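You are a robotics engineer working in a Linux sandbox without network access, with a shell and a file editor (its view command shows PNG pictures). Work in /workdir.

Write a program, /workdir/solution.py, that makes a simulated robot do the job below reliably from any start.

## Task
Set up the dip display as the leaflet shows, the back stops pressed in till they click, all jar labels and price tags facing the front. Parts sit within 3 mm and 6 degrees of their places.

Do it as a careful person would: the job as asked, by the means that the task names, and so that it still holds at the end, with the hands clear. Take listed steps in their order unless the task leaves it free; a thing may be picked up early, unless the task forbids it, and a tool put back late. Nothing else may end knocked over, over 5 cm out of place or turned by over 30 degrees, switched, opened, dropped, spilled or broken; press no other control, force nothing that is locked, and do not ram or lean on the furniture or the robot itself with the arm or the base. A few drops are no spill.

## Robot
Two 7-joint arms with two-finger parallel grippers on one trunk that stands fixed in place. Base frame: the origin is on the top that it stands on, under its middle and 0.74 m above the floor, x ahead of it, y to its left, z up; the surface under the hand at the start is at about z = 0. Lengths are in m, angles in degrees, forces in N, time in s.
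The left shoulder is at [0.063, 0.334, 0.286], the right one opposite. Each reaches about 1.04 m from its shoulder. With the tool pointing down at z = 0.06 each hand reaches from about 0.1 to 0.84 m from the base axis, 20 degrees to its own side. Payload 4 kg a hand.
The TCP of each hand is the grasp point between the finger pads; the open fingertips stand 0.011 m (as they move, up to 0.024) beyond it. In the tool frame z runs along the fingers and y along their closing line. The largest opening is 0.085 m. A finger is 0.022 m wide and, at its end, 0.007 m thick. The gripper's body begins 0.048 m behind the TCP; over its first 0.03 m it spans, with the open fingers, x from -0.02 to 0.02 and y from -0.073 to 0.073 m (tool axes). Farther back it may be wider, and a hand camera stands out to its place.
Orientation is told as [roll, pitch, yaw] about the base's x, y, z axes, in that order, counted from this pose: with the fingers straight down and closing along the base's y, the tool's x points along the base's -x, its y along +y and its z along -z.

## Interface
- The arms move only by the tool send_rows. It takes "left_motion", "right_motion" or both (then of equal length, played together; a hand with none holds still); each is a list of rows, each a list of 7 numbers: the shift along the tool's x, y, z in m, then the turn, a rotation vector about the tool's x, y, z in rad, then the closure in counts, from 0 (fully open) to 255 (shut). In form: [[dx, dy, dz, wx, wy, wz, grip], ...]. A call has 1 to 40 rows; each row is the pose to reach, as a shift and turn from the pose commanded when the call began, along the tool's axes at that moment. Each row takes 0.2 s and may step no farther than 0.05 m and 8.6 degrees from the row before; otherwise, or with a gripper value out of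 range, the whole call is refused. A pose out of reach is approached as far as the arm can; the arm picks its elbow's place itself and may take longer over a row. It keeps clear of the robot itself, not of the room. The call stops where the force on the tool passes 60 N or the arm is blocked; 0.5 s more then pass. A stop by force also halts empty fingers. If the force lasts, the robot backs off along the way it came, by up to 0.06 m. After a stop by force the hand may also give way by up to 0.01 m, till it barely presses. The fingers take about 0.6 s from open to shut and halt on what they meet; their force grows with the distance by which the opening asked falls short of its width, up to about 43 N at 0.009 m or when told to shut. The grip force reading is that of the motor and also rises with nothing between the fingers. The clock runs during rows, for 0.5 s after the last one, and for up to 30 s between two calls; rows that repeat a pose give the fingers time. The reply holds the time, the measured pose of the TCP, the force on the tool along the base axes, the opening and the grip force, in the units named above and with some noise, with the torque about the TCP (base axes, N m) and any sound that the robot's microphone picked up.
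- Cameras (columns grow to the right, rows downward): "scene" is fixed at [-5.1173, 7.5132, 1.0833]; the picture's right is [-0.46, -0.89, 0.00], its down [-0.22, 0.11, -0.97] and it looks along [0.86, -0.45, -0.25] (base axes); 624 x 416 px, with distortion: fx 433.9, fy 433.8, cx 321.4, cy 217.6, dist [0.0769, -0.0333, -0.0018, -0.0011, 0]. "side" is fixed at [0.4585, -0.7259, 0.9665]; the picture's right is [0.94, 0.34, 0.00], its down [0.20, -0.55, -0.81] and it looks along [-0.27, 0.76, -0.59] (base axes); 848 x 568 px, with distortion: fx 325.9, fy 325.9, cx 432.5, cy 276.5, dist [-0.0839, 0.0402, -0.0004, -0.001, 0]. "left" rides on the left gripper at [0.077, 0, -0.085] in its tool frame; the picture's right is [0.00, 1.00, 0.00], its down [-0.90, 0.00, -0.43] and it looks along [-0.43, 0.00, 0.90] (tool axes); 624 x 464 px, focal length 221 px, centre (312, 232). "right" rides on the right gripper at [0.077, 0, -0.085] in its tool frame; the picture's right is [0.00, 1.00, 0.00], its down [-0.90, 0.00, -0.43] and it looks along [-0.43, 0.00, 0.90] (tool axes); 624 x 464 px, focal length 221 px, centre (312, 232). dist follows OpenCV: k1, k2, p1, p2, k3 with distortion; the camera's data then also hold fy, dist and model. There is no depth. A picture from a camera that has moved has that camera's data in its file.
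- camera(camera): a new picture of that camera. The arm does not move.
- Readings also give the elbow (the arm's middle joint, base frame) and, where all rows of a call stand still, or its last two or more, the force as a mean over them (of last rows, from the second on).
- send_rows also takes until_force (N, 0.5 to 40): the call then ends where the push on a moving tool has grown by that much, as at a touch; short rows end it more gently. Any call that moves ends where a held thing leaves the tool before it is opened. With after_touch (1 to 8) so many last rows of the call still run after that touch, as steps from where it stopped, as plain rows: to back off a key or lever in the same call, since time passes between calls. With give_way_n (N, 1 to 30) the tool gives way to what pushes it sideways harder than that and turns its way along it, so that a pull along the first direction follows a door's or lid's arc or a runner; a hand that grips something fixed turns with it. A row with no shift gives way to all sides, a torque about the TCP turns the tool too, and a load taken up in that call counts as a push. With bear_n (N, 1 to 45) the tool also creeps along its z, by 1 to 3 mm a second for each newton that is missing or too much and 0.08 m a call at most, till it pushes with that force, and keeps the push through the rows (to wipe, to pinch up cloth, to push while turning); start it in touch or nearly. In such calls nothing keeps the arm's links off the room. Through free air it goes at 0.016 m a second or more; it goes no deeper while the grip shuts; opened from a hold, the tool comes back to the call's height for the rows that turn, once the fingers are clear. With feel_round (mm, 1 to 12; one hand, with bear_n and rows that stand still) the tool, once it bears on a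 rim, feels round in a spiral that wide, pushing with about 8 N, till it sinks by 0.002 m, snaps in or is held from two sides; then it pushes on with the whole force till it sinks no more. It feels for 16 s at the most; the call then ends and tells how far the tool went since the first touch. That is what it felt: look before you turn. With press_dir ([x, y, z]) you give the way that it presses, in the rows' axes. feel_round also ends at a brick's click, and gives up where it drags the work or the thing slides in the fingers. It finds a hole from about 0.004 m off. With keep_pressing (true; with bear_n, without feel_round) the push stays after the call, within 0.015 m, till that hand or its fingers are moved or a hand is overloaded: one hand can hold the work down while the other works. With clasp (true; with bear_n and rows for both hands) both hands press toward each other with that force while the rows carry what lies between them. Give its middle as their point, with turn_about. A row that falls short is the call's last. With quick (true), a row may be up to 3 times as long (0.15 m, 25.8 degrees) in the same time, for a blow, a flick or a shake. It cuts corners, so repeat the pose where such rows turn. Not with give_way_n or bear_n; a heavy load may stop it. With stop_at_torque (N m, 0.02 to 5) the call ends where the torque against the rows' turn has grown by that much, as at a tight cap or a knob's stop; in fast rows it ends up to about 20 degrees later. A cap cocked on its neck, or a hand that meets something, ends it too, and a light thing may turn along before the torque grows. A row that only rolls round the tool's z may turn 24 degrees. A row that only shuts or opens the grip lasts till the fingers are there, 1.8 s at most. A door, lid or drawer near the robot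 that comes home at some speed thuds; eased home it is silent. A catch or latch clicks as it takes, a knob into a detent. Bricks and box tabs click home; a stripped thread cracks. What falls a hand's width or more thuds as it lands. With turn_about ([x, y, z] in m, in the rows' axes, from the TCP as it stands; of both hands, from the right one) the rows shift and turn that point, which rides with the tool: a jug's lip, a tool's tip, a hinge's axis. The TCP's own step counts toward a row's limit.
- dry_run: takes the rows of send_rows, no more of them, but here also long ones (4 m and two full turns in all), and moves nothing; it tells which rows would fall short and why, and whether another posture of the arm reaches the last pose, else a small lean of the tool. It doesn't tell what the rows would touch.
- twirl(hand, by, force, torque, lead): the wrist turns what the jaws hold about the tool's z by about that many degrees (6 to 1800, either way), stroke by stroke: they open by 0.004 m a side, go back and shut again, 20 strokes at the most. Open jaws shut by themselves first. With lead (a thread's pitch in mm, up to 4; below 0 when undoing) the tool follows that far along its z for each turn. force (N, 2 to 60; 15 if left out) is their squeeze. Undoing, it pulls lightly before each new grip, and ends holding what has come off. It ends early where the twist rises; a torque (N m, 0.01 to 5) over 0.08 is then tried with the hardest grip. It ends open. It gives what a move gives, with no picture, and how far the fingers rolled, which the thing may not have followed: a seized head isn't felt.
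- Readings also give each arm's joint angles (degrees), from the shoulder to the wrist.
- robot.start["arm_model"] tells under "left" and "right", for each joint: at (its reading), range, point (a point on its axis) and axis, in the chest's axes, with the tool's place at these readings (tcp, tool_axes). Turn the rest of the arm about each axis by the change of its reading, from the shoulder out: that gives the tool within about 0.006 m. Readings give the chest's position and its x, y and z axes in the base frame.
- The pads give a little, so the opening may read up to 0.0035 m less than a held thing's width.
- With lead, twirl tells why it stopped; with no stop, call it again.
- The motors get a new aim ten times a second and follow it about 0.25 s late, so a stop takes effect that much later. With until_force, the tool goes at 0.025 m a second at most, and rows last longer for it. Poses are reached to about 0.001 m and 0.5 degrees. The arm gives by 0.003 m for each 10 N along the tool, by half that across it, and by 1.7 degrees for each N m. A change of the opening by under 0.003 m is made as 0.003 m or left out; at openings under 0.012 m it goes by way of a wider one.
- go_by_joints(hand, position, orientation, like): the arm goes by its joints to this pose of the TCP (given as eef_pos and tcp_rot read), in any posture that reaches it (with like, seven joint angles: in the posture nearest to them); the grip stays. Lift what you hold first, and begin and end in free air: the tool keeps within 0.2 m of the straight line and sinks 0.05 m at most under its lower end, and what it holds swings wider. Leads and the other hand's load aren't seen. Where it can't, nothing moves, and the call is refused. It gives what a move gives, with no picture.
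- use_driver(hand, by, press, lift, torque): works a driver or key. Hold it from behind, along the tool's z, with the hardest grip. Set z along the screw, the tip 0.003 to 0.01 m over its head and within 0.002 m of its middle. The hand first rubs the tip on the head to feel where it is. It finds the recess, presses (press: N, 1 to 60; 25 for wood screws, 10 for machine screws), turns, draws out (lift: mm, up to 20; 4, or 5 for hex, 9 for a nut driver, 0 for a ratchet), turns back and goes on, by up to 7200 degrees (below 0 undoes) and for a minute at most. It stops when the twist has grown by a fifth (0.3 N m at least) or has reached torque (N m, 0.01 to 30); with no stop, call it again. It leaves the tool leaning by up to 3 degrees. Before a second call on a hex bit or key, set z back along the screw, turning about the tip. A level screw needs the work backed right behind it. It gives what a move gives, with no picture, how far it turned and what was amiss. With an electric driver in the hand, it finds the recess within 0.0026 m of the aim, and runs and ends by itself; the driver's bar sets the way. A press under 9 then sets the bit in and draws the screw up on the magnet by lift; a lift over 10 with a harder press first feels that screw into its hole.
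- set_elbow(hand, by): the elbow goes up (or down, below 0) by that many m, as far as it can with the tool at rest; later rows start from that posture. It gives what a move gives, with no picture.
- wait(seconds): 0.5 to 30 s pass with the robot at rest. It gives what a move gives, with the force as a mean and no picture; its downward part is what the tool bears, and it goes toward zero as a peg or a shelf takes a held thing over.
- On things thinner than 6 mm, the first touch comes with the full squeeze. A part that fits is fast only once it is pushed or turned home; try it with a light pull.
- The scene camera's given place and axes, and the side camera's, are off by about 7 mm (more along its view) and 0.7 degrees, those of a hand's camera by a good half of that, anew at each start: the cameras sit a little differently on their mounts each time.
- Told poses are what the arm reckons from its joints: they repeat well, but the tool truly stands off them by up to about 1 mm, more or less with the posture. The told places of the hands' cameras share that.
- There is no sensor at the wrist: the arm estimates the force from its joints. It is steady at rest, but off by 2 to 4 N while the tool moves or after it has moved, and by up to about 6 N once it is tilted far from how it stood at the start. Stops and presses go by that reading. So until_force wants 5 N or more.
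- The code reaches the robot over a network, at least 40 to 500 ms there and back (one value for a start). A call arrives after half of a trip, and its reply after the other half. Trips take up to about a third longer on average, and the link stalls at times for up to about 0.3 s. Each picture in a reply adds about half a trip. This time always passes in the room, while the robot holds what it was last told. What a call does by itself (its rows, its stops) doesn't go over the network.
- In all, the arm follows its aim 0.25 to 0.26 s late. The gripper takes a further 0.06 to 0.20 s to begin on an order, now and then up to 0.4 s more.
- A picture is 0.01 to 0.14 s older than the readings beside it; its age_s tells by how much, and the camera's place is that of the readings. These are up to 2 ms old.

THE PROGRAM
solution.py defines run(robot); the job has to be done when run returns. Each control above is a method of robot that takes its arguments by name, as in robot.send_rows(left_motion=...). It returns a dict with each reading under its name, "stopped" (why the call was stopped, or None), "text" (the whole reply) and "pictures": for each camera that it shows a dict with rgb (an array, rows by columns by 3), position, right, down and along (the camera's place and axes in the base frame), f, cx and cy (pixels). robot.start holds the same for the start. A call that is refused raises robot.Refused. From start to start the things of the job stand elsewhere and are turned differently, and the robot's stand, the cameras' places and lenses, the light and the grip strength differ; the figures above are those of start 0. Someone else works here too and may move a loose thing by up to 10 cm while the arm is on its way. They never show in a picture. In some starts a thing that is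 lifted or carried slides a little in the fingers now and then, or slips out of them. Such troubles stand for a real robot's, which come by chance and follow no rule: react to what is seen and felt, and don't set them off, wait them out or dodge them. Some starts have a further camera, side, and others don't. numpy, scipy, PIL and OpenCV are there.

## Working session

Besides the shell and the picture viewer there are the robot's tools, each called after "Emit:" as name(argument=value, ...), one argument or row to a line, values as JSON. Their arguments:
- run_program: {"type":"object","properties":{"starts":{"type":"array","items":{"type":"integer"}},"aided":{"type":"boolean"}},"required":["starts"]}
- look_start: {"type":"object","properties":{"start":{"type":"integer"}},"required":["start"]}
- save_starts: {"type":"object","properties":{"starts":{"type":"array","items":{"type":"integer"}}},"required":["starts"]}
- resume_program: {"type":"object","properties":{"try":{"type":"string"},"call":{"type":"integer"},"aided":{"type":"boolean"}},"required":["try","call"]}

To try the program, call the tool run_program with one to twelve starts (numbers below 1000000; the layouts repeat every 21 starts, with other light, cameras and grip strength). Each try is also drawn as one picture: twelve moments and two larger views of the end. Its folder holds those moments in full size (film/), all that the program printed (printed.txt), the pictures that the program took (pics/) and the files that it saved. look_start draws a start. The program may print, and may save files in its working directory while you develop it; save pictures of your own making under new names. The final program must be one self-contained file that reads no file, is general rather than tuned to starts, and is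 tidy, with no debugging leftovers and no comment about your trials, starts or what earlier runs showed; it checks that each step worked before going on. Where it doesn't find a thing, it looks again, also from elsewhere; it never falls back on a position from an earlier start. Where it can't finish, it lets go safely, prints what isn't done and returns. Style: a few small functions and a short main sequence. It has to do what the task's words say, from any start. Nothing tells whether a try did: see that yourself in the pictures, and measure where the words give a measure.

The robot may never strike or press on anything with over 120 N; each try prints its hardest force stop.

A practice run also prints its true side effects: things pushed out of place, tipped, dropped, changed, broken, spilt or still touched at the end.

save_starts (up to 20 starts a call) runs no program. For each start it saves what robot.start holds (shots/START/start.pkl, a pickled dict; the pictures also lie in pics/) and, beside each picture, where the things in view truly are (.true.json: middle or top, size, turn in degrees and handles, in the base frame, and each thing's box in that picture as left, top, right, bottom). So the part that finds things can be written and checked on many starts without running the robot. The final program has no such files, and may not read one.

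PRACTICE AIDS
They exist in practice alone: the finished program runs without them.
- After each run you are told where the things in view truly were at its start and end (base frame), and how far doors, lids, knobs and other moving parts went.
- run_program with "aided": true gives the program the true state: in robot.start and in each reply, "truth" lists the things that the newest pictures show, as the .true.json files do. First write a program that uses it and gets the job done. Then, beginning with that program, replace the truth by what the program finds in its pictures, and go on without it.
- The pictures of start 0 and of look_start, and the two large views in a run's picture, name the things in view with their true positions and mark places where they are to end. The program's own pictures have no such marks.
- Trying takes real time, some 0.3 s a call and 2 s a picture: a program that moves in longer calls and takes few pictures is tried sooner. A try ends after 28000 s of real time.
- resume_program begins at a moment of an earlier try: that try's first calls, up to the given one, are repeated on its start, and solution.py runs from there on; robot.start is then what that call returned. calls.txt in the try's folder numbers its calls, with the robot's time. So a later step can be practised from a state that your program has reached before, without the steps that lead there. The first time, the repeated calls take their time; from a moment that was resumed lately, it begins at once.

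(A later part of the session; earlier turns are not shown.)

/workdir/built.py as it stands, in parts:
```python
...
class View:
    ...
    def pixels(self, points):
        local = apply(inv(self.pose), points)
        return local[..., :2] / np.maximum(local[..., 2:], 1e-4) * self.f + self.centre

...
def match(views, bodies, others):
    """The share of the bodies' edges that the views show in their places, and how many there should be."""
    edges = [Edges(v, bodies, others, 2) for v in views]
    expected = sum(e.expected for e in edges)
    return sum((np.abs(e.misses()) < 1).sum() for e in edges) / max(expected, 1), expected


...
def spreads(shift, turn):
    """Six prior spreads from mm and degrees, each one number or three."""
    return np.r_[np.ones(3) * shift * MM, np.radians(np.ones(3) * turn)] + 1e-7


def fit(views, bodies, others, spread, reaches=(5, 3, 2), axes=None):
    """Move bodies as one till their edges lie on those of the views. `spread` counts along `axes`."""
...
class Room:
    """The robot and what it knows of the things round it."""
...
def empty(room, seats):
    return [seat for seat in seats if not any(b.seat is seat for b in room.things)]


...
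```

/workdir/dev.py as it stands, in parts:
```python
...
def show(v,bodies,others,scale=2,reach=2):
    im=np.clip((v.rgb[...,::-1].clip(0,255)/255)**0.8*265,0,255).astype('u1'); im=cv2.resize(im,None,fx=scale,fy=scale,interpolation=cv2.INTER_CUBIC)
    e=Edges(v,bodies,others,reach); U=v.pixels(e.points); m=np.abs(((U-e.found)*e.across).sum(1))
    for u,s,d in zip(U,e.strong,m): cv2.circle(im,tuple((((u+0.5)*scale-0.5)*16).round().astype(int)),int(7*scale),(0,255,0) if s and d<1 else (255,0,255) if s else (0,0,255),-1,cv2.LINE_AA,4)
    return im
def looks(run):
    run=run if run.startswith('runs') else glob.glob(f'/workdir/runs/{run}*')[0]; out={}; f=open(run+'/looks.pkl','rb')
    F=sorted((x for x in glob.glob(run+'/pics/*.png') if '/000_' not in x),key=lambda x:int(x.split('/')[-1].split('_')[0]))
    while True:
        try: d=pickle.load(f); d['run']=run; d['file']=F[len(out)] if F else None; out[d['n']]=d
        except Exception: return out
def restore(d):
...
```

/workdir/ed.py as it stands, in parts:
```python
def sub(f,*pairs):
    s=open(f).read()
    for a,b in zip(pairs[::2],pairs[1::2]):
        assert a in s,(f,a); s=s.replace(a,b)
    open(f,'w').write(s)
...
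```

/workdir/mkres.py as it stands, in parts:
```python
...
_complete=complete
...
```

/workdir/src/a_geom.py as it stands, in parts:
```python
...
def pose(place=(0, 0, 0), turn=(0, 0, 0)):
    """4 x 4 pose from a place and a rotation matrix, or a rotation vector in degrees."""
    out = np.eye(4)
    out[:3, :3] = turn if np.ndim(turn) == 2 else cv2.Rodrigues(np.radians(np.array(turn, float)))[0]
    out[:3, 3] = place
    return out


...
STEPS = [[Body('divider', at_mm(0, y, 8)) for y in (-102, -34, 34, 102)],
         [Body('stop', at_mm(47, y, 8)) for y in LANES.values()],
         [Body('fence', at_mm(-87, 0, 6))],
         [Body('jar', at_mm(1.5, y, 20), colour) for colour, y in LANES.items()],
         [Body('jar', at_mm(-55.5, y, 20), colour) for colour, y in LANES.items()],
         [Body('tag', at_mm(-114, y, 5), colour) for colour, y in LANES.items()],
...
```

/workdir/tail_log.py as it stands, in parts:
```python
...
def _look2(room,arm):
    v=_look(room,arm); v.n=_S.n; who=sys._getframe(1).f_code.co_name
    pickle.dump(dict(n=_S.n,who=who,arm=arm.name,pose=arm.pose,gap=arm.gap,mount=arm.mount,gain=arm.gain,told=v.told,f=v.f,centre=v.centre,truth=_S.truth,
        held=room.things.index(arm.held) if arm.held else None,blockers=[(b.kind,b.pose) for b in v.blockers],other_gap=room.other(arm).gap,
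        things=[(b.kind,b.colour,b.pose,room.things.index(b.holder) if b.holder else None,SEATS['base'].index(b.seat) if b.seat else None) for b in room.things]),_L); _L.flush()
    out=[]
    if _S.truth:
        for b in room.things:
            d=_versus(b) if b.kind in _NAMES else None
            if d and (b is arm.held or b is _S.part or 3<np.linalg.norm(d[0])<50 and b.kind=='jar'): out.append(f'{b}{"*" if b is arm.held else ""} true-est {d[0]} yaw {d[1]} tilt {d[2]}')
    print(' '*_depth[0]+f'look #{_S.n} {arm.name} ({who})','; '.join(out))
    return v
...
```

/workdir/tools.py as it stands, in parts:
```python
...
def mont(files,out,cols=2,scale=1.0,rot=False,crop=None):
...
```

```bash
cd /workdir && cat mkres.py tail_res.py dev.py tools.py ed.py; cat tail_inject.py; sed -n 888,898p runs/029_start117/calls.txt
```

```text
# usage: mkres.py run n [tails...]: solution.py that goes on from look n of a run
import sys,pickle,base64,os,glob
from dev import looks, ld
run,n=sys.argv[1],int(sys.argv[2]); L=looks(run); d=L[n]
cal={x['arm']:(x['mount'],x['gain']) for k,x in L.items() if k<=n}
st=ld('shots/%d/start.pkl'%(int(d['run'].split('start')[1])%21%20))
blob=base64.b64encode(pickle.dumps(dict(things=d['things'],cal=cal,model=st['arm_model'],chest=st['chest position']))).decode()
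open('tail_res.py','w').write(f'''import pickle,base64
_ST=pickle.loads(base64.b64decode({blob!r}))
def _restore(room):
    W=[Body(k,p,c) for k,c,p,_,_ in _ST['things']]; W[0].pose=W[1].pose
    for b,(_,_,_,h,s) in zip(W,_ST['things']): b.holder=None if h is None else W[h]; b.seat=None if s is None else SEATS['base'][s]
    room.things=W; room.searching=False
    for a in room.arms: a.mount,a.gain=_ST['cal'][a.name]; a.closure=int(np.clip(round(255*(1-a.gap/WIDEST)),0,255))
Room.survey=_restore
_complete=complete
def complete(room,steps):
    if empty(room,sum(steps,[])): _complete(room,steps)
_init=Room.__init__
def _init2(s,robot):
    robot.start.setdefault('arm_model',_ST['model']); robot.start.setdefault('chest position',_ST['chest']); _init(s,robot)
Room.__init__=_init2
''')
os.system('python mk.py tail_res.py '+' '.join(sys.argv[3:])+' tail_log.py')
k=list(L).index(n); calls=[l for l in open(d['run']+'/calls.txt') if 'camera' in l]; print(d['run'],calls[k][:80])
import pickle,base64
_ST=pickle.loads(base64.b64decode('gASVHRgAAAAAAAB9lCiMBnRoaW5nc5RdlCgojAV0YWJsZZROjBZudW1weS5fY29yZS5tdWx0aWFycmF5lIwMX3JlY29uc3RydWN0lJOUjAVudW1weZSMB25kYXJyYXmUk5RLAIWUQwFilIeUUpQoSwFLBEsEhpRoB4wFZHR5cGWUk5SMAmY4lImIh5RSlChLA4wBPJROTk5K/////0r/////SwB0lGKJQ4AAAAAAAADwPwAAAAAAAAAAAAAAAAAAAAAAAAAAAAAAAAAAAAAAAAAAAAAAAAAA8D8AAAAAAAAAAAAAAAAAAAAAAAAAAAAAAAAAAAAAAAAAAAAAAAAAAPA/AAAAAAAAAAAAAAAAAAAAAAAAAAAAAAAAAAAAAAAAAAAAAAAAAADwP5R0lGJOiXSUKIwIYmFja2Ryb3CUTmgGaAlLAIWUaAuHlFKUKEsBSwRLBIaUaBOJQ4BXHLlY///vPzJc8h/73Uk/NT98xf2P6L2e6ESY8rHOP0Vc8h/73Um/Why5WP//7z9e3qzDXPjjPSk1F734CtC/erAyaQaU6D0rUeuiZfPjvQAAAAAAAPA/JTLbuKphAj4AAAAAAAAAAAAAAAAAAAAAAAAAAAAAAAAAAAAAAADwP5R0lGJOiXSUKIwEYmFzZZROaAZoCUsAhZRoC4eUUpQoSwFLBEsEhpRoE4lDgDHJbGDv/+8/E8Do/seVUj+bwoTc/kNvP1jn3OXEu84/wOBGDvFxUr/+Y49o+f/vPwuXoSorWmK/7VS3TZMA0L/ACzi7TElvv7eFiNgeUWI/RfSaduv/7z8UYwtDP237vgAAAAAAAAAAAAAAAAAAAAAAAAAAAAAAAAAAAAAAAPA/lHSUYk6JdJQojARyYWNrlE5oBmgJSwCFlGgLh5RSlChLAUsESwSGlGgTiUOAuAapSL9i7D+dF3EC64vdvyUHutruukc/uDoRCj98yj8SU+Jb7IvdP1yfz5q4Yuw/IpXDrE3cY78WEbOhxRCdPzIQQQRoQD8/HORk1DJbZD/3+3JJ+f/vP/iQIXGr//o+AAAAAAAAAAAAAAAAAAAAAAAAAAAAAAAAAAAAAAAA8D+UdJRiTol0lCiMB2RpdmlkZXKUTmgGaAlLAIWUaAuHlFKUKEsBSwRLBIaUaBOJQ4AyyWxg7//vPxHA6P7HlVI/m8KE3P5Dbz/YMjpw+rjOP8XgRg7xcVK//WOPaPn/7z8Ll6EqK1pivxOeOSMIiNa/wgs4u0xJb7+4hYjYHlFiP0X0mnbr/+8/UKTTNvS5fz8AAAAAAAAAAAAAAAAAAAAAAAAAAAAAAAAAAAAAAADwP5R0lGJLAoh0lChoMU5oBmgJSwCFlG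gLh5RSlChLAUsESwSGlGgTiUOAMMlsYO//7z8RwOj+x5VSP5vChNz+Q28/vYUjf4G7zj/C4EYO8XFSv/1jj2j5/+8/CpehKitaYr8eVa9c7C3Sv8MLOLtMSW+/t4WI2B5RYj9F9Jp26//vP72K0iixLIA/AAAAAAAAAAAAAAAAAAAAAAAAAAAAAAAAAAAAAAAA8D+UdJRiSwKIdJQoaDFOaAZoCUsAhZRoC4eUUpQoSwFLBEsEhpRoE4lDgDLJbGDv/+8/E8Do/seVUj+bwoTc/kNvP5vYDI4Ivs4/xeBGDvFxUr/+Y49o+f/vPwyXoSorWmK/NhhKLKGny7/CCzi7TElvv7iFiNgeUWI/RfSaduv/7z8/Qzs2aHyAPwAAAAAAAAAAAAAAAAAAAAAAAAAAAAAAAAAAAAAAAPA/lHSUYksCiHSUKGgxTmgGaAlLAIWUaAuHlFKUKEsBSwRLBIaUaBOJQ4AwyWxg7//vPxLA6P7HlVI/m8KE3P5Dbz9mK/acj8DOP8LgRg7xcVK//2OPaPn/7z8Ll6EqK1piv0eGNZ9p88K/wws4u0xJb7+4hYjYHlFiP0X0mnbr/+8/zvujQx/MgD8AAAAAAAAAAAAAAAAAAAAAAAAAAAAAAAAAAAAAAADwP5R0lGJLAoh0lCiMBWZlbmNllE5oBmgJSwCFlGgLh5RSlChLAUsESwSGlGgTiUOAMslsYO//7z8TwOj+x5VSP53ChNz+Q28/Ucf54bmZwz/F4EYO8XFSv/5jj2j5/+8/C5ehKitaYr++BNC+Yf7Pv8ELOLtMSW+/t4WI2B5RYj9F9Jp26//vP9WKTEdf1Hk/AAAAAAAAAAAAAAAAAAAAAAAAAAAAAAAAAAAAAAAA8D+UdJRiSwKIdJQojAVib2FyZJROaAZoCUsAhZRoC4eUUpQoSwFLBEsEhpRoE4lDgHNfimPtt+8/OwPbNs3wwL9ILOD+TNRYv9IHzEMOLL0/pv5zHMDwwD/MTmsA77fvP7rC3bjR1lG/TvvYQSQQ4r8CcDS7y/haP4BbeRnOykw/by1FWfz/7z8SQRyT6j41PwAAAAAAAAAAAAAAAAAAAAAAAAAAAAAAAAAAAAAAAPA/lHSUYk6JdJQojARzdG9wlE5oBmgJSwCFlGgLh5RSlChLAUsESwSGlGgTiUOAM8lsYO//7z8TwOj+x5VSP6DChNz+Q28/Vk0APW1g0j/F4EYO8XFSv/5jj2j5/+8/D5ehKitaYr9AAdFnvAHQv8ULOLtMSW+/t4WI2B5RYj9L9Jp26//vP/4Dk2zh7H8/AAAAAAAAAAAAAAAAAAAAAAAAAAAAAAAAAAAAAAAA8D+UdJRiSwKIdJQoaF5OaAZoCUsAhZRoC4eUUpQoSwFLBEsEhpRoE4lDgDDJbGDv/+8/EsDo/seVUj+bwoTc/kNvP+qji7UpX9I/xuBGDvFxUr8AZI9o+f/vPwyXoSorWmK/Q0pbLthb1L/CCzi7TElvv7qFiNgeUWI/RfSaduv/7z/cksFRc01/PwAAAAAAAAAAAAAAAAAAAAAAAAAAAAAAAAAAAAAAAPA/lHSUYksCiHSUKGheTmgGaAlLAIWUaAuHlFKUKEsBSwRLBIaUaBOJQ4AxyWxg7//vPxHA6P7HlVI/m8KE3P5Dbz++9nTEsGHSP77gRg7xcVK//WOPaPn/7z8Ll6EqK1piv4JwjUJBT8e/wgs4u0xJb7+5hYjYHlFiP0X0mnbr/+8/iDqywydGgD8AAAAAAAAAAAAAAAAAAAAAAAAAAAAAAAAAAAAAAADwP5R0lGJLAoh0lCiMBGZsYWeUTmgGaAlLAIWUaAuHlFKUKEsBSwRLBIaUaBOJQ4A5A9s2zfDAv3NfimPtt++/SCzg/kzUWL90Vvss51bEP8xOawDvt+8/pP5zHMDwwL+6wt240dZRvz4daPVzleW/eVt5Gc7KTD8CcDS7y/hav28tRVn8/+8/SF7YP6KYdT8AAAAAAAAAAAAAAAAAAAAAAAAAAAAAAAAAAAAAAADwP5R0lGJLCYl0lCiMA3RhZ5SMA3JlZJRoBmgJSwCFlGgLh5RSlChLAUsESwSGlGgTiUOAc1+KY+237z87A9s2zfDAv0gs4P5M1Fi/OIS9JLlosT+m/nMcwPDAP8xOawDvt+8/usLduNHWUb/3Me564AffvwJwNLvL+Fo/gFt5Gc7KTD9vLUVZ/P/vPy4chXOz4HU/AAAAAAAAAAAAAAAAAAAAAAAAAAAAAAAAAAAAAAAA8D+UdJRiSwmJdJQoaHyMBnllbGxvd5RoBmgJSwCFlGgLh5RSlChLAUsESwSGlGgTiUOAc1+KY+237z87A9s2zfDAv0gs4P5M1Fi/UF5eUz7zsz+m/nMcwPDAP8xOawDvt+8/usLduN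HWUb/ivhj37uThvwJwNLvL+Fo/gFt5Gc7KTD9vLUVZ/P/vP4iS4YSZm3U/AAAAAAAAAAAAAAAAAAAAAAAAAAAAAAAAAAAAAAAA8D+UdJRiSwmJdJQoaHyMBWdyZWVulGgGaAlLAIWUaAuHlFKUKEsBSwRLBIaUaBOJQ4ABAAAAAADgP6pMWOh6tuu/AAAAAAAAAAAL16NwPQrXP6pMWOh6tus/AQAAAAAA4D8AAAAAAAAAALwehetRuM4/AAAAAAAAAAAAAAAAAAAAAAAAAAAAAPA/AAAAAAAAAAAAAAAAAAAAAAAAAAAAAAAAAAAAAAAAAAAAAAAAAADwP5R0lGJOiXSUKIwDamFylGh9aAZoCUsAhZRoC4eUUpQoSwFLBEsEhpRoE4lDgL6zmR7w/+8/zGAruxeIRD8tEqZu2XZvPy/L3yqL8M4/2YEOPqY5RL/ux6Rh+f/vP7tHMahT82O/lQTT8eZPx7+q2vYnBnpvv2Xl1wNR7mM/HYPiT+r/7z9IygNLdGeUPwAAAAAAAAAAAAAAAAAAAAAAAAAAAAAAAAAAAAAAAPA/lHSUYksCiHSUKGiVaI1oBmgJSwCFlGgLh5RSlChLAUsESwSGlGgTiUOAMMlsYO//7z8PwOj+x5VSP5vChNz+Q28/1Ay4+OTszj/E4EYO8XFSv/5jj2j5/+8/C5ehKitaYr/3groWclvUv8ALOLtMSW+/t4WI2B5RYj9F9Jp26//vP5H7JtqcSpQ/AAAAAAAAAAAAAAAAAAAAAAAAAAAAAAAAAAAAAAAA8D+UdJRiSwKIdJQoaJVofWgGaAlLAIWUaAuHlFKUKEsBSwRLBIaUaBOJQ4AyyWxg7//vPxPA6P7HlVI/m8KE3P5Dbz+CfOA4MKbHP8HgRg7xcVK//mOPaPn/7z8Ml6EqK1piv1PtJsZaTMe/wAs4u0xJb7+5hYjYHlFiP0b0mnbr/+8/K+kD3mTTlD8AAAAAAAAAAAAAAAAAAAAAAAAAAAAAAAAAAAAAAADwP5R0lGJLAoh0lCholWiFaAZoCUsAhZRoC4eUUpQoSwFLBEsEhpRoE4lDgDDJbGDv/+8/EsDo/seVUj+bwoTc/kNvP6gp9ympo8c/wuBGDvFxUr//Y49o+f/vPwyXoSorWmK/rL+dKUkA0L+/Czi7TElvv7eFiNgeUWI/RfSaduv/7z/jjE9XiauUPwAAAAAAAAAAAAAAAAAAAAAAAAAAAAAAAAAAAAAAAPA/lHSUYksCiHSUKGiVaI1oBmgJSwCFlGgLh5RSlChLAUsESwSGlGgTiUOAMMlsYO//7z8RwOj+x5VSP5vChNz+Q28/x9YNGyKhxz++4EYO8XFSv/5jj2j5/+8/CJehKitaYr+jCCjwZFrUv78LOLtMSW+/uIWI2B5RYj9D9Jp26//vP54wm9Ctg5Q/AAAAAAAAAAAAAAAAAAAAAAAAAAAAAAAAAAAAAAAA8D+UdJRiSwKIdJRljANjYWyUfZQojARsZWZ0lGgGaAlLAIWUaAuHlFKUKEsBSwRLBIaUaBOJQ4BNxSizpP/vP1ALlMH+i34/rgXvLIr4dj+K6yZd9xVUPxqcWSHKon6/ehMgrLX/7z+O5OExKKpvP5LO/CdokTc/SJEWxRradr/fN7im4gBwv7v0rlrP/+8/aLCHn0kCbL8AAAAAAAAAAAAAAAAAAAAAAAAAAAAAAAAAAAAAAADwP5R0lGJoBmgJSwCFlGgLh5RSlChLAUsDhZRoE4lDGGFlRa5uDfA/b0h+mXox8D/VLp4ZqP/vP5R0lGKGlIwFcmlnaHSUaAZoCUsAhZRoC4eUUpQoSwFLBEsEhpRoEIwCZjiUiYiHlFKUKEsDaBROTk5K/////0r/////SwB0lGKJQ4AYsjNPvv/vP2mnZQ3FnnS/szS7800Eeb+JZmwcfjtGv1MAgyYZlnQ/ypBnjOP/7z8kPUIVV2xWv+FvN8lotlM/xypQMXELeT8sstTIaOtVP4YOpOvW/+8/0X/dc+icVj8AAAAAAAAAAAAAAAAAAAAAAAAAAAAAAAAAAAAAAADwP5R0lGJoBmgJSwCFlGgLh5RSlChLAUsDhZRo0IlDGKUJ9o+2yu8/JF2tFO7B7j8BkgETFBzuP5R0lGKGlHWMBW1vZGVslH2UKIwEbGVmdJR9lCiMAmF0lF2UKEdARwZmZmZmZkdANPrhR64Ue0e/9XCj1wo9cUdAUjmZmZmZmkc/4UeuFHrhSEdAVYPXCj1wpEdAYJXCj1wo9mWMBXJhbmdllF2UKF2UKEfAZeAAAAAAAEdAZeAAAAAAAGVdlChHwF+AAAAAAABHQF+AAAAAAABlXZQoR8Bl4AAAAAAAR0Bl4AAAAAAAZV2UKEdAAAAAAAAAAEdAYiAAAAAAAGVdlC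hHwGXgAAAAAABHQGXgAAAAAABlXZQoR8BdQAAAAAAAR0BdQAAAAAAAZV2UKEfAZeAAAAAAAEdAZeAAAAAAAGVljAVwb2ludJRdlChdlChHP664UeuFHrhHP9UeuFHrhR9Hv8BsImgJ1JVlXZQoRz+wW8AaNuLrRz/VW1c+qzZ6RwAAAAAAAAAAZV2UKEc/vuYx+KCQLkc/0itq59Vmz0c/ySbpeNT99GVdlChHP8WK2rn1WbRHP8zZ6D5CWu5HP9km6XjU/fRlXZQoRz/TfpD/lyR0Rz+xbwBo24usRz/YP+XJHRTkZV2UKEc/2BIFvAGjbke/g92X9itq6Ec/18uSOinHemVdlChHP9gTqSowVTJHv4QSBbwBo25HP8omgJ1JUYNlZYwEYXhpc5RdlChdlChHAAAAAAAAAABHAAAAAAAAAABHv/AAAAAAAABlXZQoRz/nCj1wo9cKRz/mNT987ZFoRwAAAAAAAAAAZV2UKEc/z87ZFocrAke/0H/Lkjopx0c/7eDe0ojOcGVdlChHP+eETQE6kqNHP+Wy/sVtXPtHv4E0BOpKjBVlXZQoRz/lo24uscQzR7/neaa1Cw8oR7+xR64UeuFIZV2UKEc/54hllK9PDkc/5a+36Q/5ckc/UgW8AaNuL2VdlChHP1o24uscQy1Hvxo24uscQy1Hv/AAAAAAAABlZYwGc2xpZGVzlF2UKImJiYmJiYlljAN0Y3CUXZQoRz/YFvAGjbi7R7+ERnOB19v1Rz+v5ckdFOO9ZYwJdG9vbF9heGVzlF2UKF2UKEe/8AAAAAAAAEc/Ojbi6xxDLUe/Wjbi6xxDLWVdlChHPzo24uscQy1HP/AAAAAAAABHvxo24uscQy1lXZQoRz9aNuLrHEMtR78aNuLrHEMtR7/wAAAAAAAAZWV1jAVyaWdodJR9lCho312UKEfAU2MzMzMzM0dAODCj1wo9cUdAMko9cKPXCkdAVN1wo9cKPUfAHwo9cKPXCkdAUmPXCj1wpEfAVOAAAAAAAGVo4V2UKF2UKEfAZeAAAAAAAEdAZeAAAAAAAGVdlChHwF+AAAAAAABHQF+AAAAAAABlXZQoR8Bl4AAAAAAAR0Bl4AAAAAAAZV2UKEdAAAAAAAAAAEdAYiAAAAAAAGVdlChHwGXgAAAAAABHQGXgAAAAAABlXZQoR8BdQAAAAAAAR0BdQAAAAAAAZV2UKEfAZeAAAAAAAEdAZeAAAAAAAGVlaOpdlChdlChHP664UeuFHrhHv9UeuFHrhR9Hv8BsImgJ1JVlXZQoRz+sDr7fpD/mR7/VMmF8G9pRRwAAAAAAAAAAZV2UKEc/sS13MY/FBUe/2qs2eg+Ql0c/yJAt4A0bcWVdlChHP7eNT987ZFpHv+ALeANG3F1HP9iDEm6XjVBlXZQoRz+zWoWHk92YR7/man752yLRRz/UsPJ7sv7FZV2UKEc/sG9pRGc4HUe/6aXjU/fO2Uc/0scQyylenmVdlChHP7CJoCdSVGFHv+mmtQsPJ7tHP8Adfb9If8xlZWjzXZQoXZQoRwAAAAAAAAAARwAAAAAAAAAARz/wAAAAAAAAZV2UKEc/7z987ZFoc0c/y5jH4oJAuEcAAAAAAAAAAGVdlChHv7aa1Cw8nu1HP9mbPQfIS15Hv+0wvg3tKI1lXZQoRz/vpRGc4HX3R7+zJhfBvaUSR7/Adfb9If8uZV2UKEc/u+De0ojOcEc/7n752yLQ5Uc/0hYeT3Zf2WVdlChHP+/KwIMSbphHv70h/y5I6KdHP1BiTdLxqfxlXZQoR79Nfb9If8uSRz9AYk3S8an8Rz/wAAAAAAAAZWVo/F2UKImJiYmJiYllaP5dlChHP7CQLeANG3FHv+mmtQsPJ7tHv5B8hLXcxj9lagABAABdlChdlChHv/AAAAAAAABHP0OpKjBVMmFHv019v0h/y5JlXZQoRz9DqSowVTJhRz/wAAAAAAAAR79AYk3S8an8ZV2UKEc/TX2/SH/Lkke/QGJN0vGp/Ee/8AAAAAAAAGVldXWMBWNoZXN0lF2UKEeAAAAAAAAAAEcAAAAAAAAAAEc/0kjopx3mm2V1Lg=='))
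def _restore(room):
    W=[TABLE if k=='table' else Body(k,p,c) for k,c,p,_,_ in _ST['things']]
    for b,(_,_,_,h,s) in zip(W,_ST['things']): b.holder=None if h is None else W[h]; b.seated=bool(s or h is not None and W[h].kind=='base')
    room.things=W
    for a in room.arms: a.mount,a.gain=_ST['cal'][a.name]; a.closure=int(np.clip(round(255*(1-a.gap/WIDEST)),0,255))
Room.survey=_restore
_install=install
def install(room,kind,colour,place):
    goal=room.one('base').pose@place
    if not any(b.seated and b.kind==kind and apart(b.pose,goal)[0]<0.01 for b in room.things): _install(room,kind,colour,place)
_init=Room.__init__
def _init2(s,robot):
    robot.start.setdefault('arm_model',_ST['model']); robot.start.setdefault('chest position',_ST['chest']); _init(s,robot)
Room.__init__=_init2
import glob, pickle, types, json, sys
from tools import mont, truth, ld
SRC=''.join(open(f).read() for f in sorted(glob.glob('/workdir/src/[a-y]_*.py')))
import os
if open('/workdir/built.py').read()!=SRC:
    open(f'/workdir/b{os.getpid()}.tmp','w').write(SRC); os.replace(f'/workdir/b{os.getpid()}.tmp','/workdir/built.py')
from built import *
TOOL_DOWN=np.diag([-1.,1,-1])
class FakeHand:
    def __init__(s,mount=None): s.mount=np.eye(4) if mount is None else mount
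    def set(s,P,gap): s.pose=P; s.gap=gap; return s
    def body(s): return Body('hand',s.pose,solids=gripper(round(s.gap/MM)))
def oldview(f,hand):
    d=ld(f); return View(d['pic'],hand.set(pose(d['p'],d['R']),d['gap']))
def true_world(s):
    T=truth(s); g=lambda n:[t for t in T if n in t['name']]
    W=[Body('table',pose([*BASES[s%21],0]))]
    def P(t): return pose([*t['centre'][:2],t['foot_top_z'][0]],Z*(t['yaw']+90))
    f=g('front fence')[0]; rack=pose([*f['centre'][:2],0],Z*f['yaw'])@pose([0,-0.072,0]); W.append(Body('rack',rack))
    W+=[Body('divider',rack@pose([0,y*MM,0.008])) for y in (-72,-36,0,36)]+[Body('fence',rack@pose([0,0.072,0.006],Z*90))]
    f=g('flag')[0]; board=pose([*f['centre'][:2],0],Z*f['yaw'])@pose([-0.030,0.115,0]); W.append(Body('board',board))
    W+=[Body('stop',board@pose([0.03,y*MM,0.006])) for y in (85,10,-65)]
    W+=[Body('tag',board@pose([-0.035,y*MM,0.005]),c) for y,c in zip((85,10,-65),('red','yellow','green'))]
    W+=[Body('flag',board@pose([0.03,-0.115,0.005],Z*90))]
    W+=[Body('jar',P(t),t['name'].split()[0]) for t in g('jar')]
    W.append(Body('base',pose([*BASES[s%21],0])))
    return W
BASES={0:(.29,.1),7:(.29,-.1),12:(.29,-.2),15:(.29,-.2)}
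BASES.update({s:(.29,.2) for s in (2,3,4,6,8,9,11,17,19)}); BASES.update({s:(.24,.25) for s in (5,13,16)}); BASES.update({s:(.24,-.25) for s in (1,10,14,18)})
def overlay(v,bodies,scale=2,gamma=0.6):
    sc=Scene(bodies+[v.hand_body]); im=np.clip((v.rgb[...,::-1].clip(0,255)/255)**gamma*270,0,255).astype('u1'); im=cv2.resize(im,None,fx=scale,fy=scale,interpolation=cv2.INTER_CUBIC)
    eye=v.pose[:3,3]
    for i,(s,b) in enumerate(zip(sc.solids,sc.owners)):
        if b.kind=='table': continue
        P=apply(b.pose,s.points); front=(sc.planes[i][:,:3]@eye+sc.planes[i][:,3]>0)[s.faces]
        n=sc.planes[i][:,:3][s.faces]; sharp=(n[:,0]*n[:,1]).sum(1)<0.9
        P=P[front.any(1)&(sharp|~front.all(1))]
        if not len(P): continue
        d,_,_=sc.cast(eye,unit(P-eye),np.full(len(P),i)); P=P[d>np.linalg.norm(P-eye,axis=1)-0.001]
        for u in v.pixels(P):
            if v.inside(u,0): cv2.circle(im,tuple((((u+0.5)*scale-0.5)*16).round().astype(int)),14,(255,0,255) if b.kind!='hand' else (0,255,0),-1,cv2.LINE_AA,4)
    return im
LANES=dict(red=68,yellow=0,green=-68)
def goals(W):
    g=lambda k,c=None:[b for b in W if b.kind==k and (c is None or b.colour==c)]
    B=g('base')[0].pose; at=lambda x,y,z:B@pose(np.array([x,y,z])*MM)
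    out=[(b,at(0,y,8)) for b,y in zip(g('divider'),(-102,-34,34,102))]
    out+=[(b,at(47,y,10)) for b,y in zip(g('stop'),(68,0,-68))]+[(g('fence')[0],at(-87,0,6))]
    for k,x in enumerate((1.5,-55.5)): out+=[(g('jar',c)[k],at(x,y,20)) for c,y in LANES.items()]
    out+=[(g('tag',c)[0],at(-114,y,4)) for c,y in LANES.items()]+[(g('flag')[0],at(80,0,5))]
    return out
def arms_of(s):
    R=types.SimpleNamespace(start=ld(f'/workdir/shots/{s}/start.pkl')); return [Arm(R,n) for n in ('left','right')]
def fixed(W,arms):
    B=[b for b in W if b.kind=='base'][0]
    return [Body('backdrop',B.pose),Body('trunk',pose())]+[Body('column',pose(a.shoulder)) for a in arms]
class FakeRoom:
    def __init__(s,k):
        s.things=true_world(k); s.arms=arms_of(k); f=fixed(s.things,s.arms); s.things.append(f[0]); s.frame=f[1:]; s.banned=set()
        s.homes={'stop':[b.pose for b in s.things if b.kind=='stop']}; s.G=[(b.kind,b.colour,g) for b,g in goals(s.things)]
    def goals(s): return s.G
    def scene(s,part=None): return Scene([b for b in s.things+s.frame if b is not part])
def rack_parts(): return [Body('rack',pose())]+[Body('divider',pose([0,y*MM,0.008])) for y in (-72,-36,0,36)]+[Body('fence',pose([0,0.072,0.006],Z*90))]
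def board_parts(): return [Body('board',pose())]+[Body('stop',pose([0.03,y*MM,0.006])) for y in (85,10,-65)]+[Body('tag',pose([-0.035,y*MM,0.005]),c) for y,c in zip((85,10,-65),('red','yellow','green'))]+[Body('flag',pose([0.03,-0.115,0.005],Z*90))]
def load_survey(f):
    k,V=ld(f); arms=arms_of(k); A={a.name:a for a in arms}; fr=[Body('trunk',pose())]+[Body('column',pose(a.shoulder)) for a in arms]; out=[]
    for d in V:
        v=View(d['pic'],A[d['arm']],fr+[Body('hand',d['pose'],solids=gripper(round(d['gap']/MM)))]); v.tag=d['tag']; out.append(v)
    return k,arms,out
def err(a,b):
    t=twist(inv(a)@b); return np.r_[t[:3]*1000,np.degrees(t[3:])].round(1)
def show(v,bodies,others,scale=2,reach=2):
    im=np.clip((v.rgb[...,::-1].clip(0,255)/255)**0.8*265,0,255).astype('u1'); im=cv2.resize(im,None,fx=scale,fy=scale,interpolation=cv2.INTER_CUBIC)
    e=Edges(v,bodies,others,reach); U=v.pixels(e.points); m=np.abs(((U-e.found)*e.across).sum(1))
    for u,s,d in zip(U,e.strong,m): cv2.circle(im,tuple((((u+0.5)*scale-0.5)*16).round().astype(int)),int(7*scale),(0,255,0) if s and d<1 else (255,0,255) if s else (0,0,255),-1,cv2.LINE_AA,4)
    return im
def looks(run):
    run=run if run.startswith('runs') else glob.glob(f'/workdir/runs/{run}*')[0]; out={}; f=open(run+'/looks.pkl','rb')
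    F=sorted((x for x in glob.glob(run+'/pics/*.png') if '/000_' not in x),key=lambda x:int(x.split('/')[-1].split('_')[0]))
    while True:
        try: d=pickle.load(f); d['run']=run; d['file']=F[len(out)] if F else None; out[d['n']]=d
        except Exception: return out
def restore(d):
    "-> view, things, held"
    rgb=cv2.imread(d['file'])[...,::-1]; T=d['told']
    pic=dict(rgb=rgb,position=T[:3,3],right=T[:3,0],down=T[:3,1],along=T[:3,2],f=d['f'],cx=d['centre'][0]+.5,cy=d['centre'][1]+.5)
    gaps=iter((d['gap'],d['other_gap']))
    B=[Body(k,p,solids=gripper(round(next(gaps)/MM)) if k=='hand' else None) for k,p in d['blockers']]
    v=View(pic,types.SimpleNamespace(mount=d['mount'],gain=d['gain'],pose=d['pose'],name=d['arm']),B)
    W=[Body(k,p,c) for k,c,p,_,_ in d['things']]; W[0].pose=W[1].pose
    for b,(_,_,_,h,s) in zip(W,d['things']): b.holder=None if h is None else W[h]; b.seat=None if s is None or isinstance(s,bool) else SEATS['base'][s]
    return v,W,(None if d['held'] is None else W[d['held']])
def wire(v,bodies,W,scale=3,gamma=0.55,box=None):
    sc=Scene(W+v.blockers); im=np.clip((v.rgb[...,::-1].clip(0,255)/255)**gamma*270,0,255).astype('u1'); im=cv2.resize(im,None,fx=scale,fy=scale,interpolation=cv2.INTER_CUBIC)
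    eye=v.pose[:3,3]
    for i,(s,b) in enumerate(zip(sc.solids,sc.owners)):
        if b not in bodies: continue
        P=apply(b.pose,s.points); front=(sc.planes[i][:,:3]@eye+sc.planes[i][:,3]>0)[s.faces]
        n=sc.planes[i][:,:3][s.faces]; sharp=(n[:,0]*n[:,1]).sum(1)<0.9
        P=P[front.any(1)&(sharp|~front.all(1))]
        if not len(P): continue
        d,_,_=sc.cast(eye,unit(P-eye),np.full(len(P),i)); P=P[d>np.linalg.norm(P-eye,axis=1)-0.001]
        for u in v.pixels(P):
            if v.inside(u,0): cv2.circle(im,tuple((((u+0.5)*scale-0.5)*16).round().astype(int)),18,(255,0,255),-1,cv2.LINE_AA,4)
    return im if box is None else im[box[1]*scale:box[3]*scale,box[0]*scale:box[2]*scale]
def survey_views(run):
    "views of the survey with freshly calibrated mounts, the world after the survey, true jars"
    L=looks(run); ns=list(L)
    sv=[n for n in ns if L[n]['who'] in ('sweep','peek') and any(k=='unknown' for k,*_ in L[n]['things'])]
    after=[n for n in ns if n>sv[-1]]; _,W,_=restore(L[after[0]]); V=[]
    A={a:types.SimpleNamespace(mount=np.eye(4),gain=[L[n]['gain'] for n in ns if L[n]['arm']==a][-1],name=a) for a in ('left','right')}
    for n in sv:
        v,w,_=restore(L[n]); v.arm=A[L[n]['arm']]; v.n=n; v.who=L[n]['who']; V.append(v)
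        if v.who=='peek' and not hasattr(A['left'],'base'): A['left'].base=[b for b in w if b.kind=='base'][0]
    base=A['left'].base
    m=calibrate(list(A.values()),V[:16],base,[Body('table',base.pose),Body('trunk',pose())]); print(np.round(m,2),*[err(np.eye(4),A[a].mount) for a in A],err(np.eye(4),base.pose))
    T={tuple(t['centre']):t for n in sv for t in L[n]['truth']}
    return V,W,list(T.values())
import json, glob, pickle, numpy as np, cv2
def truth(s):
    out=[]
    for f in glob.glob(f'/workdir/shots/{s}/pics/*.true.json'):
        for t in json.load(open(f))['things']:
            if not any(t['name']==u['name'] and t['centre']==u['centre'] for u in out): out.append(t)
    return sorted(out,key=lambda t:(t['name'],t['centre'][1]))
def mont(files,out,cols=2,scale=1.0,rot=False,crop=None):
    ims=[]
    for f in files:
        a=cv2.imread(f) if isinstance(f,str) else f
        if crop: a=a[crop[1]:crop[3],crop[0]:crop[2]]
        if rot: a=a[::-1,::-1]
        a=cv2.resize(a,None,fx=scale,fy=scale,interpolation=cv2.INTER_CUBIC if scale>1 else cv2.INTER_AREA)
        ims.append(a)
    h=max(a.shape[0] for a in ims); w=max(a.shape[1] for a in ims)
    ims=[np.pad(a,((0,h-a.shape[0]),(0,w-a.shape[1]),(0,0))) for a in ims]
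    while len(ims)%cols: ims.append(np.zeros_like(ims[0]))
    cv2.imwrite(out,np.vstack([np.hstack(ims[i:i+cols]) for i in range(0,len(ims),cols)]))
def ray(p,uv): 
    return p['along']+p['right']*(uv[0]-p['cx'])/p['f']+p['down']*(uv[1]-p['cy'])/p['f']
def back(p,uv,z):
    d=ray(p,uv); return p['position']+d*(z-p['position'][2])/d[2]
def tri(obs):
    A=np.zeros((3,3)); b=np.zeros(3)
    for p,uv in obs:
        d=ray(p,uv); d/=np.linalg.norm(d); M=np.eye(3)-np.outer(d,d); A+=M; b+=M@p['position']
    return np.linalg.solve(A,b)
def ld(f): return pickle.load(open(f,'rb'))
np.set_printoptions(precision=4,suppress=True,linewidth=200)
def proj(p,P):
    q=np.asarray(P)-p['position']; z=q@p['along']
    return np.stack([q@p['right']/z*p['f']+p['cx'],q@p['down']/z*p['f']+p['cy']],-1)
def rectify(p,c,half,res,z,yaw=0):
    X,Y=np.meshgrid(np.arange(half[0],-half[0],-res),np.arange(half[1],-half[1],-res),indexing='ij')
    cs,sn=np.cos(np.radians(yaw)),np.sin(np.radians(yaw))
    uv=proj(p,np.stack([c[0]+cs*X-sn*Y,c[1]+sn*X+cs*Y,0*X+z],-1)).astype('f4')
    return cv2.remap(p['rgb'],uv[...,0],uv[...,1],cv2.INTER_CUBIC)[...,::-1].copy()
def grid(im,half,res,step=0.01):
    for k in np.arange(-round(half[0]/step),round(half[0]/step)+1):
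        v=int(round((half[0]-k*step)/res)); cv2.line(im,(0,v),(8 if k%5 else 20,v),(0,255,255),1)
    for k in np.arange(-round(half[1]/step),round(half[1]/step)+1):
        u=int(round((half[1]-k*step)/res)); cv2.line(im,(u,0),(u,8 if k%5 else 20),(0,255,255),1)
    return im
def sub(f,*pairs):
    s=open(f).read()
    for a,b in zip(pairs[::2],pairs[1::2]):
        assert a in s,(f,a); s=s.replace(a,b)
    open(f,'w').write(s)
def cut(f,a,b,new):
    s=open(f).read(); i=s.index(a); j=s.index(b,i+1) if b else len(s); open(f,'w').write(s[:i]+new+s[j:])
_rng=np.random.default_rng(); _doomed={}
_follow0=Arm.follow
def _follow1(arm,path):
    if arm.held and _doomed.get(arm.held.kind,0) and len(path)>1 and sys._getframe(1).f_code.co_name=='travel' and arm.held.upright:
        _doomed[arm.held.kind]-=1; _follow0(arm,path[:_rng.integers(1,len(path)+1)]); part=arm.held; arm.held=None
        print('INJECT drop',_fmt(part)); arm.fingers(arm.width+0.008); raise Lost(part,'was dropped on purpose')
    _follow0(arm,path)
Arm.follow=_follow1
_find0=Room.find
def _find1(room,thing):
    _find0(room,thing); print('   FOUND',_fmt(room.things[-1]),_versus(room.things[-1]))
Room.find=_find1
_fmt0=_fmt
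def _fmt(v):
    if isinstance(v,Move): return ('' if not v.before else _fmt(v.before)+' THEN ')+' '.join(map(_fmt0,(v.cost,v.arm,v.grasp,v.seat)))
    return _fmt0(v)
def _run(robot):
    room=Room(robot); room.survey(); r=_rng.integers
    for seat in (STEPS[0][r(4)],STEPS[1][r(3)],STEPS[2][0],*_rng.choice(STEPS[3],2,replace=False),STEPS[5][r(3)],STEPS[6][0]):
        _doomed[seat.kind]=1
        try: complete(room,[[seat]]); print('END OK',seat,_versus([b for b in room.things if b.seat is seat][0]))
        except Trouble as e:
            print('END FAIL',seat,e); room.searching=False
            for a in room.arms:
                if a.held: room.things=room.others([set_aside(room,a)])
888 1367.5 s send_rows
889 1369.4 s send_rows
890 1370.3 s send_rows
891 1371.4 s send_rows
892 1371.8 s dry_run
893 1372.7 s send_rows
894 1374.5 s send_rows
895 1376.1 s send_rows
896 1376.3 s camera
897 1377.3 s dry_run
898 1378.9 s send_rows
```

View /workdir/runs/029_start117/film.png

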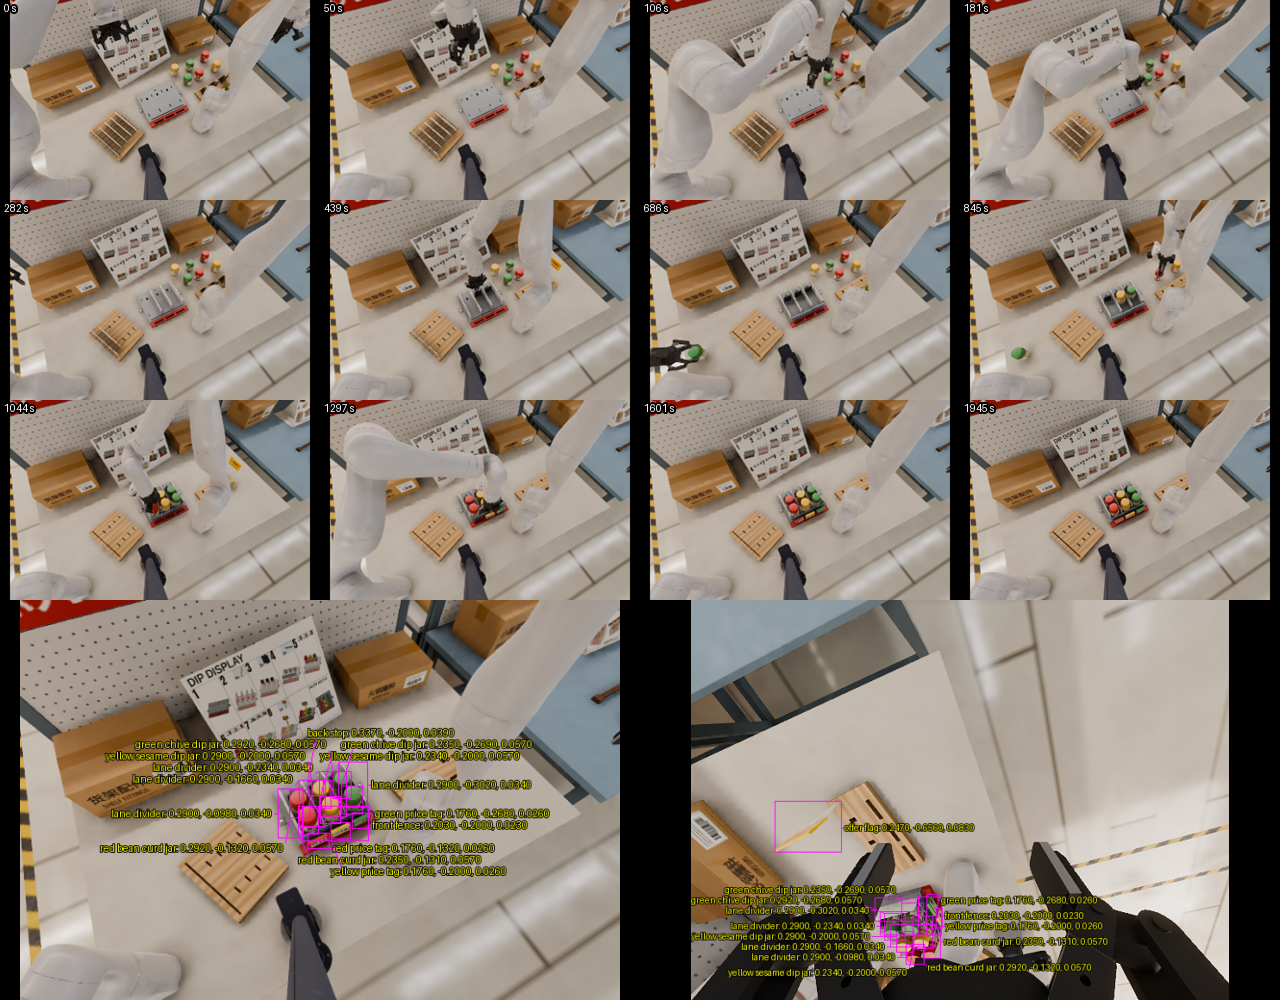

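```bash
cd /workdir && cp -r src src_bak6 && python - <<'E'
from ed import *
sub('mkres.py',"if empty(room,sum(steps,[])): _complete(room,steps)","if empty(room,sum(STEPS[:len(steps)+1],[])) or len(steps)==7: _complete(room,steps)")
sub('tail_log.py',"pickle.dump(dict(n=_S.n,","pickle.dump(dict(jpg=cv2.imencode('.jpg',np.ascontiguousarray(_S.last['pictures'][arm.name]['rgb'][...,::-1]),[cv2.IMWRITE_JPEG_QUALITY,96,cv2.IMWRITE_JPEG_SAMPLING_FACTOR,cv2.IMWRITE_JPEG_SAMPLING_FACTOR_444])[1],n=_S.n,")
sub('dev.py',"rgb=cv2.imread(d['file'])[...,::-1]","rgb=(cv2.imread(d['file']) if d['file'] else cv2.imdecode(d['jpg'],1))[...,::-1]")
E
cat > tail_short.py <<'E'
_refind0=Room.refind
def _refind1(room,thing):
    _refind0(room,thing); raise room.robot.Refused('enough')
Room.refind=_refind1
E
python mkres.py 029_start117 896 tail_short.py; df -h /workdir | tail -1
```

```text
/workdir/runs/029_start117 896 1376.3 s camera

/dev/vda        252G  1.9G   80G   3% /
```

Emit:
resume_program(
  try="029_start117",
  call=891,
  aided=true,
)

```text
start 117: the program ran to its end; ended at 1435 s after 42 calls; force stops 0; side effects: none; picture: runs/030_start117/film.png
truly, at the start (base frame, m): lane divider middle [0.207, 0.131, 0.034], turned -66.0 degrees; lane divider middle [0.222, 0.098, 0.034], turned -66.0 degrees; lane divider middle [0.237, 0.065, 0.034], turned -66.0 degrees; lane divider middle [0.251, 0.032, 0.034], turned -66.0 degrees; front fence middle [0.193, 0.164, 0.023], turned 24.0 degrees; red price tag middle [0.16, -0.464, 0.026], turned -84.0 degrees; red bean curd jar middle [0.335, -0.495, 0.037], turned -130.0 degrees; red bean curd jar middle [0.443, -0.611, 0.037], turned -45.0 degrees; yellow price tag middle [0.168, -0.539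, 0.026], turned -84.0 degrees; yellow sesame dip jar middle [0.339, -0.628, 0.037], turned -76.0 degrees; yellow sesame dip jar middle [0.439, -0.377, 0.037], turned -98.0 degrees; green price tag middle [0.176, -0.613, 0.026], turned -84.0 degrees; green chive dip jar middle [0.335, -0.41, 0.037], turned -35.0 degrees; green chive dip jar middle [0.427, -0.483, 0.037], turned -158.0 degrees; offer flag middle [0.247, -0.657, 0.083], turned 6.0 degrees; back stop middle [0.225, -0.457, 0.037], turned -84.0 degrees
truly, at the end (base frame, m): lane divider middle [0.29, -0.098, 0.034], turned -90.0 degrees; lane divider middle [0.29, -0.166, 0.034], turned -90.0 degrees; lane divider middle [0.29, -0.234, 0.034], turned -90.0 degrees; lane divider middle [0.29, -0.302, 0.034], turned -90.0 degrees; front fence middle [0.203, -0.2, 0.023], turned -90.0 degrees; red price tag middle [0.176, -0.132, 0.026], turned -90.0 degrees; red bean curd jar middle [0.292, -0.132, 0.057], turned -88.0 degrees; red bean curd jar middle [0.235, -0.131, 0.057], turned -89.0 degrees; yellow price tag middle [0.176, -0.2, 0.026], turned -90.0 degrees; yellow sesame dip jar middle [0.234, -0.2, 0.057], turned -89.0 degrees; yellow sesame dip jar middle [0.29, -0.2, 0.057], turned -90.0 degrees; green price tag middle [0.176, -0.268, 0.026], turned -90.0 degrees; green chive dip jar middle [0.235, -0.269, 0.057], turned -91.0 degrees; green chive dip jar middle [0.292, -0.268, 0.057], turned -90.0 degrees; offer flag middle [0.37, -0.2, 0.084], turned -90.0 degrees; back stop middle [0.337, -0.2, 0.039], turned -89.0 degrees
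END t=1435 cpu=6 calls=42
```

```bash
cd /workdir && head -30 runs/030_start117/log.txt | cut -c1-200; cat > t71.py <<'E'
from dev import *
L=looks('030_start117'); ims=[]
for n,d in L.items():
    if d['who']!='peek': continue
    v,W,_=restore(d); base=[b for b in W if b.kind=='base'][0]; G=[base]+[b for b in W if b.holder is base]
    fit([v],G,[b for b in W if b not in G],spreads((2,2,.5),(.12,.12,.7)),(7,4,2,2),pose(base.middle))
    print(n,[(str(b),'%.2f/%d'%match([v],[b],[o for o in W if o is not b])) for b in G])
    u=v.pixels(base.middle).astype(int); im=show(v,G,[b for b in W if b not in G],3); ims.append(im[max(0,u[1]-130)*3:(u[1]+130)*3,max(0,u[0]-130)*3:(u[0]+130)*3])
mont(ims,'m1.png',2)
E
python t71.py
```

```text
> survey #0 t=0 
> check #0 t=0 
 look #5 right (peek) 
 = align base@[ 289.7 -200.2   -0.7]/0 -> [-0.   0.1  0.2]/0.0 (0.4s)
 = measure divider@[ 289.9 -302.     7.3]/0 -> divider@[ 289.9 -302.6    9.5]/0 (0.1s)
 = measure divider@[ 289.8 -234.     7.4]/0 -> divider@[ 291.2 -239.1   16.3]/0 up[ 0.02 -0.12  0.99] (0.1s)
 = measure divider@[ 289.8 -166.     7.4]/0 -> divider@[ 288.6 -160.3   10.3]/0 up[-0.02  0.12  0.99] (0.1s)
 = measure divider@[289.7 -98.    7.5]/0 -> divider@[289.2 -97.4   8.7]/0 (0.1s)
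 = measure fence@[ 202.8 -200.     5.4]/0 -> fence@[ 201.7 -200.     5.4]/0 (0.1s)
 = measure red tag@[ 175.7 -132.1    4.4]/0 -> red tag@[ 175.2 -132.1    3.6]/0 (0.1s)
 = measure yellow tag@[ 175.8 -200.1    4.4]/0 -> yellow tag@[ 176.9 -200.4    6.9]/-0 (0.1s)
 = measure red jar@[ 291.2 -132.    19.4]/0 -> red jar@[ 291.3 -131.9   19.4]/0 (0.1s)
 = measure yellow jar@[ 234.3 -200.    19.4]/0 -> yellow jar@[ 234.1 -200.1   19.4]/0 (0.1s)
 = measure red jar@[ 234.2 -132.    19.4]/0 -> red jar@[ 234.8 -131.4   19.4]/0 (0.1s)
 = measure yellow jar@[ 291.3 -199.8   19.4]/0 -> yellow jar@[ 289.9 -200.1   19.4]/0 (0.1s)
 = measure green jar@[ 291.4 -268.    19.4]/0 -> green jar@[ 291.3 -267.6   19.4]/0 (0.1s)
 = measure green jar@[ 234.4 -268.    19.3]/0 -> green jar@[ 234.8 -268.6   19.3]/0 (0.1s)
 = measure green tag@[ 175.9 -268.1    4.3]/0 -> green tag@[ 175.2 -267.3    4.4]/-0 (0.1s)
> fill #5 t=1376 flag@[80.  0.  5.]/0
 = next_move flag@[ 247.6 -655.8    5.5]/96 [ 369.8 -199.9    4.4]/0.1 -> 0.000196 flag@[ 247.6 -655.8    5.5]/96 right grasp(w4 [  0.   0. 145.] lean0) [ 369.8 -199.9    4.4]/0.1 None (0.3s)
 > pick #5 t=1376 right flag@[ 247.6 -655.8    5.5]/96 grasp(w4 [  0.   0. 145.] lean0)
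  look #11 right (pick) flag true-est [-1.  -0.5  0. ] yaw -0.5 tilt 2
  = align flag@[ 247.6 -655.8    5.5]/96 -> [ 0.3  1.9 -3.7]/-0.1 (0.1s)
  = measure flag@[ 247.1 -654.1    4.7]/96 -> flag@[ 248.5 -655.6    4.5]/96 (0.1s)
      #13 t=1391 send_rows right 10 [ 247.9 -653.4  149.4] F [1.3, 0.2, 0.7] gap 0.0155  
 > put #18 t=1398 right [ 369.8 -199.9    4.4]/0.1
      #22 t=1408 send_rows right 12 [ 369.6 -198.4  208.8] F [0.6, -0.2, 0.7] gap 0.0047  
  look #23 right (put) flag* true-est [0.3 0.9 0.6] yaw 0.4 tilt 0
  = align base@[ 289.8 -200.    -0.6]/0 -> [-0.1 -0.   1.2]/-0.0 (0.4s)
      #28 t=1415 send_rows right 12 [ 370.5 -199.2  153.5] F [1.4, -0.1, 1.6] gap 0.0047 stopped in row 14 (right hand): touch 
5 [('base', '0.31/260'), ('divider', '0.94/36'), ('divider', '0.85/95'), ('divider', '0.92/100'), ('divider', '1.00/55'), ('fence', '0.43/42'), ('stop', '0.86/70'), ('stop', '0.53/73'), ('stop', '0.59/74'), ('red tag', '0.81/67'), ('yellow tag', '0.45/66'), ('red jar', '0.82/67'), ('yellow jar', '0.71/62'), ('red jar', '0.75/64'), ('yellow jar', '0.33/48'), ('green jar', '0.76/67'), ('green jar', '0.76/74'), ('green tag', '0.83/69')]
38 [('base', '0.34/262'), ('divider', '0.67/3'), ('divider', '0.87/104'), ('divider', '0.92/100'), ('divider', '0.96/53'), ('fence', '0.47/45'), ('stop', '0.79/70'), ('stop', '0.59/58'), ('stop', '0.63/73'), ('flag', '0.80/112'), ('red tag', '0.90/67'), ('yellow tag', '0.45/66'), ('red jar', '0.87/69'), ('yellow jar', '0.73/62'), ('red jar', '0.70/64'), ('yellow jar', '0.38/48'), ('green jar', '0.91/58'), ('green jar', '0.70/69'), ('green tag', '0.68/68')]
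```

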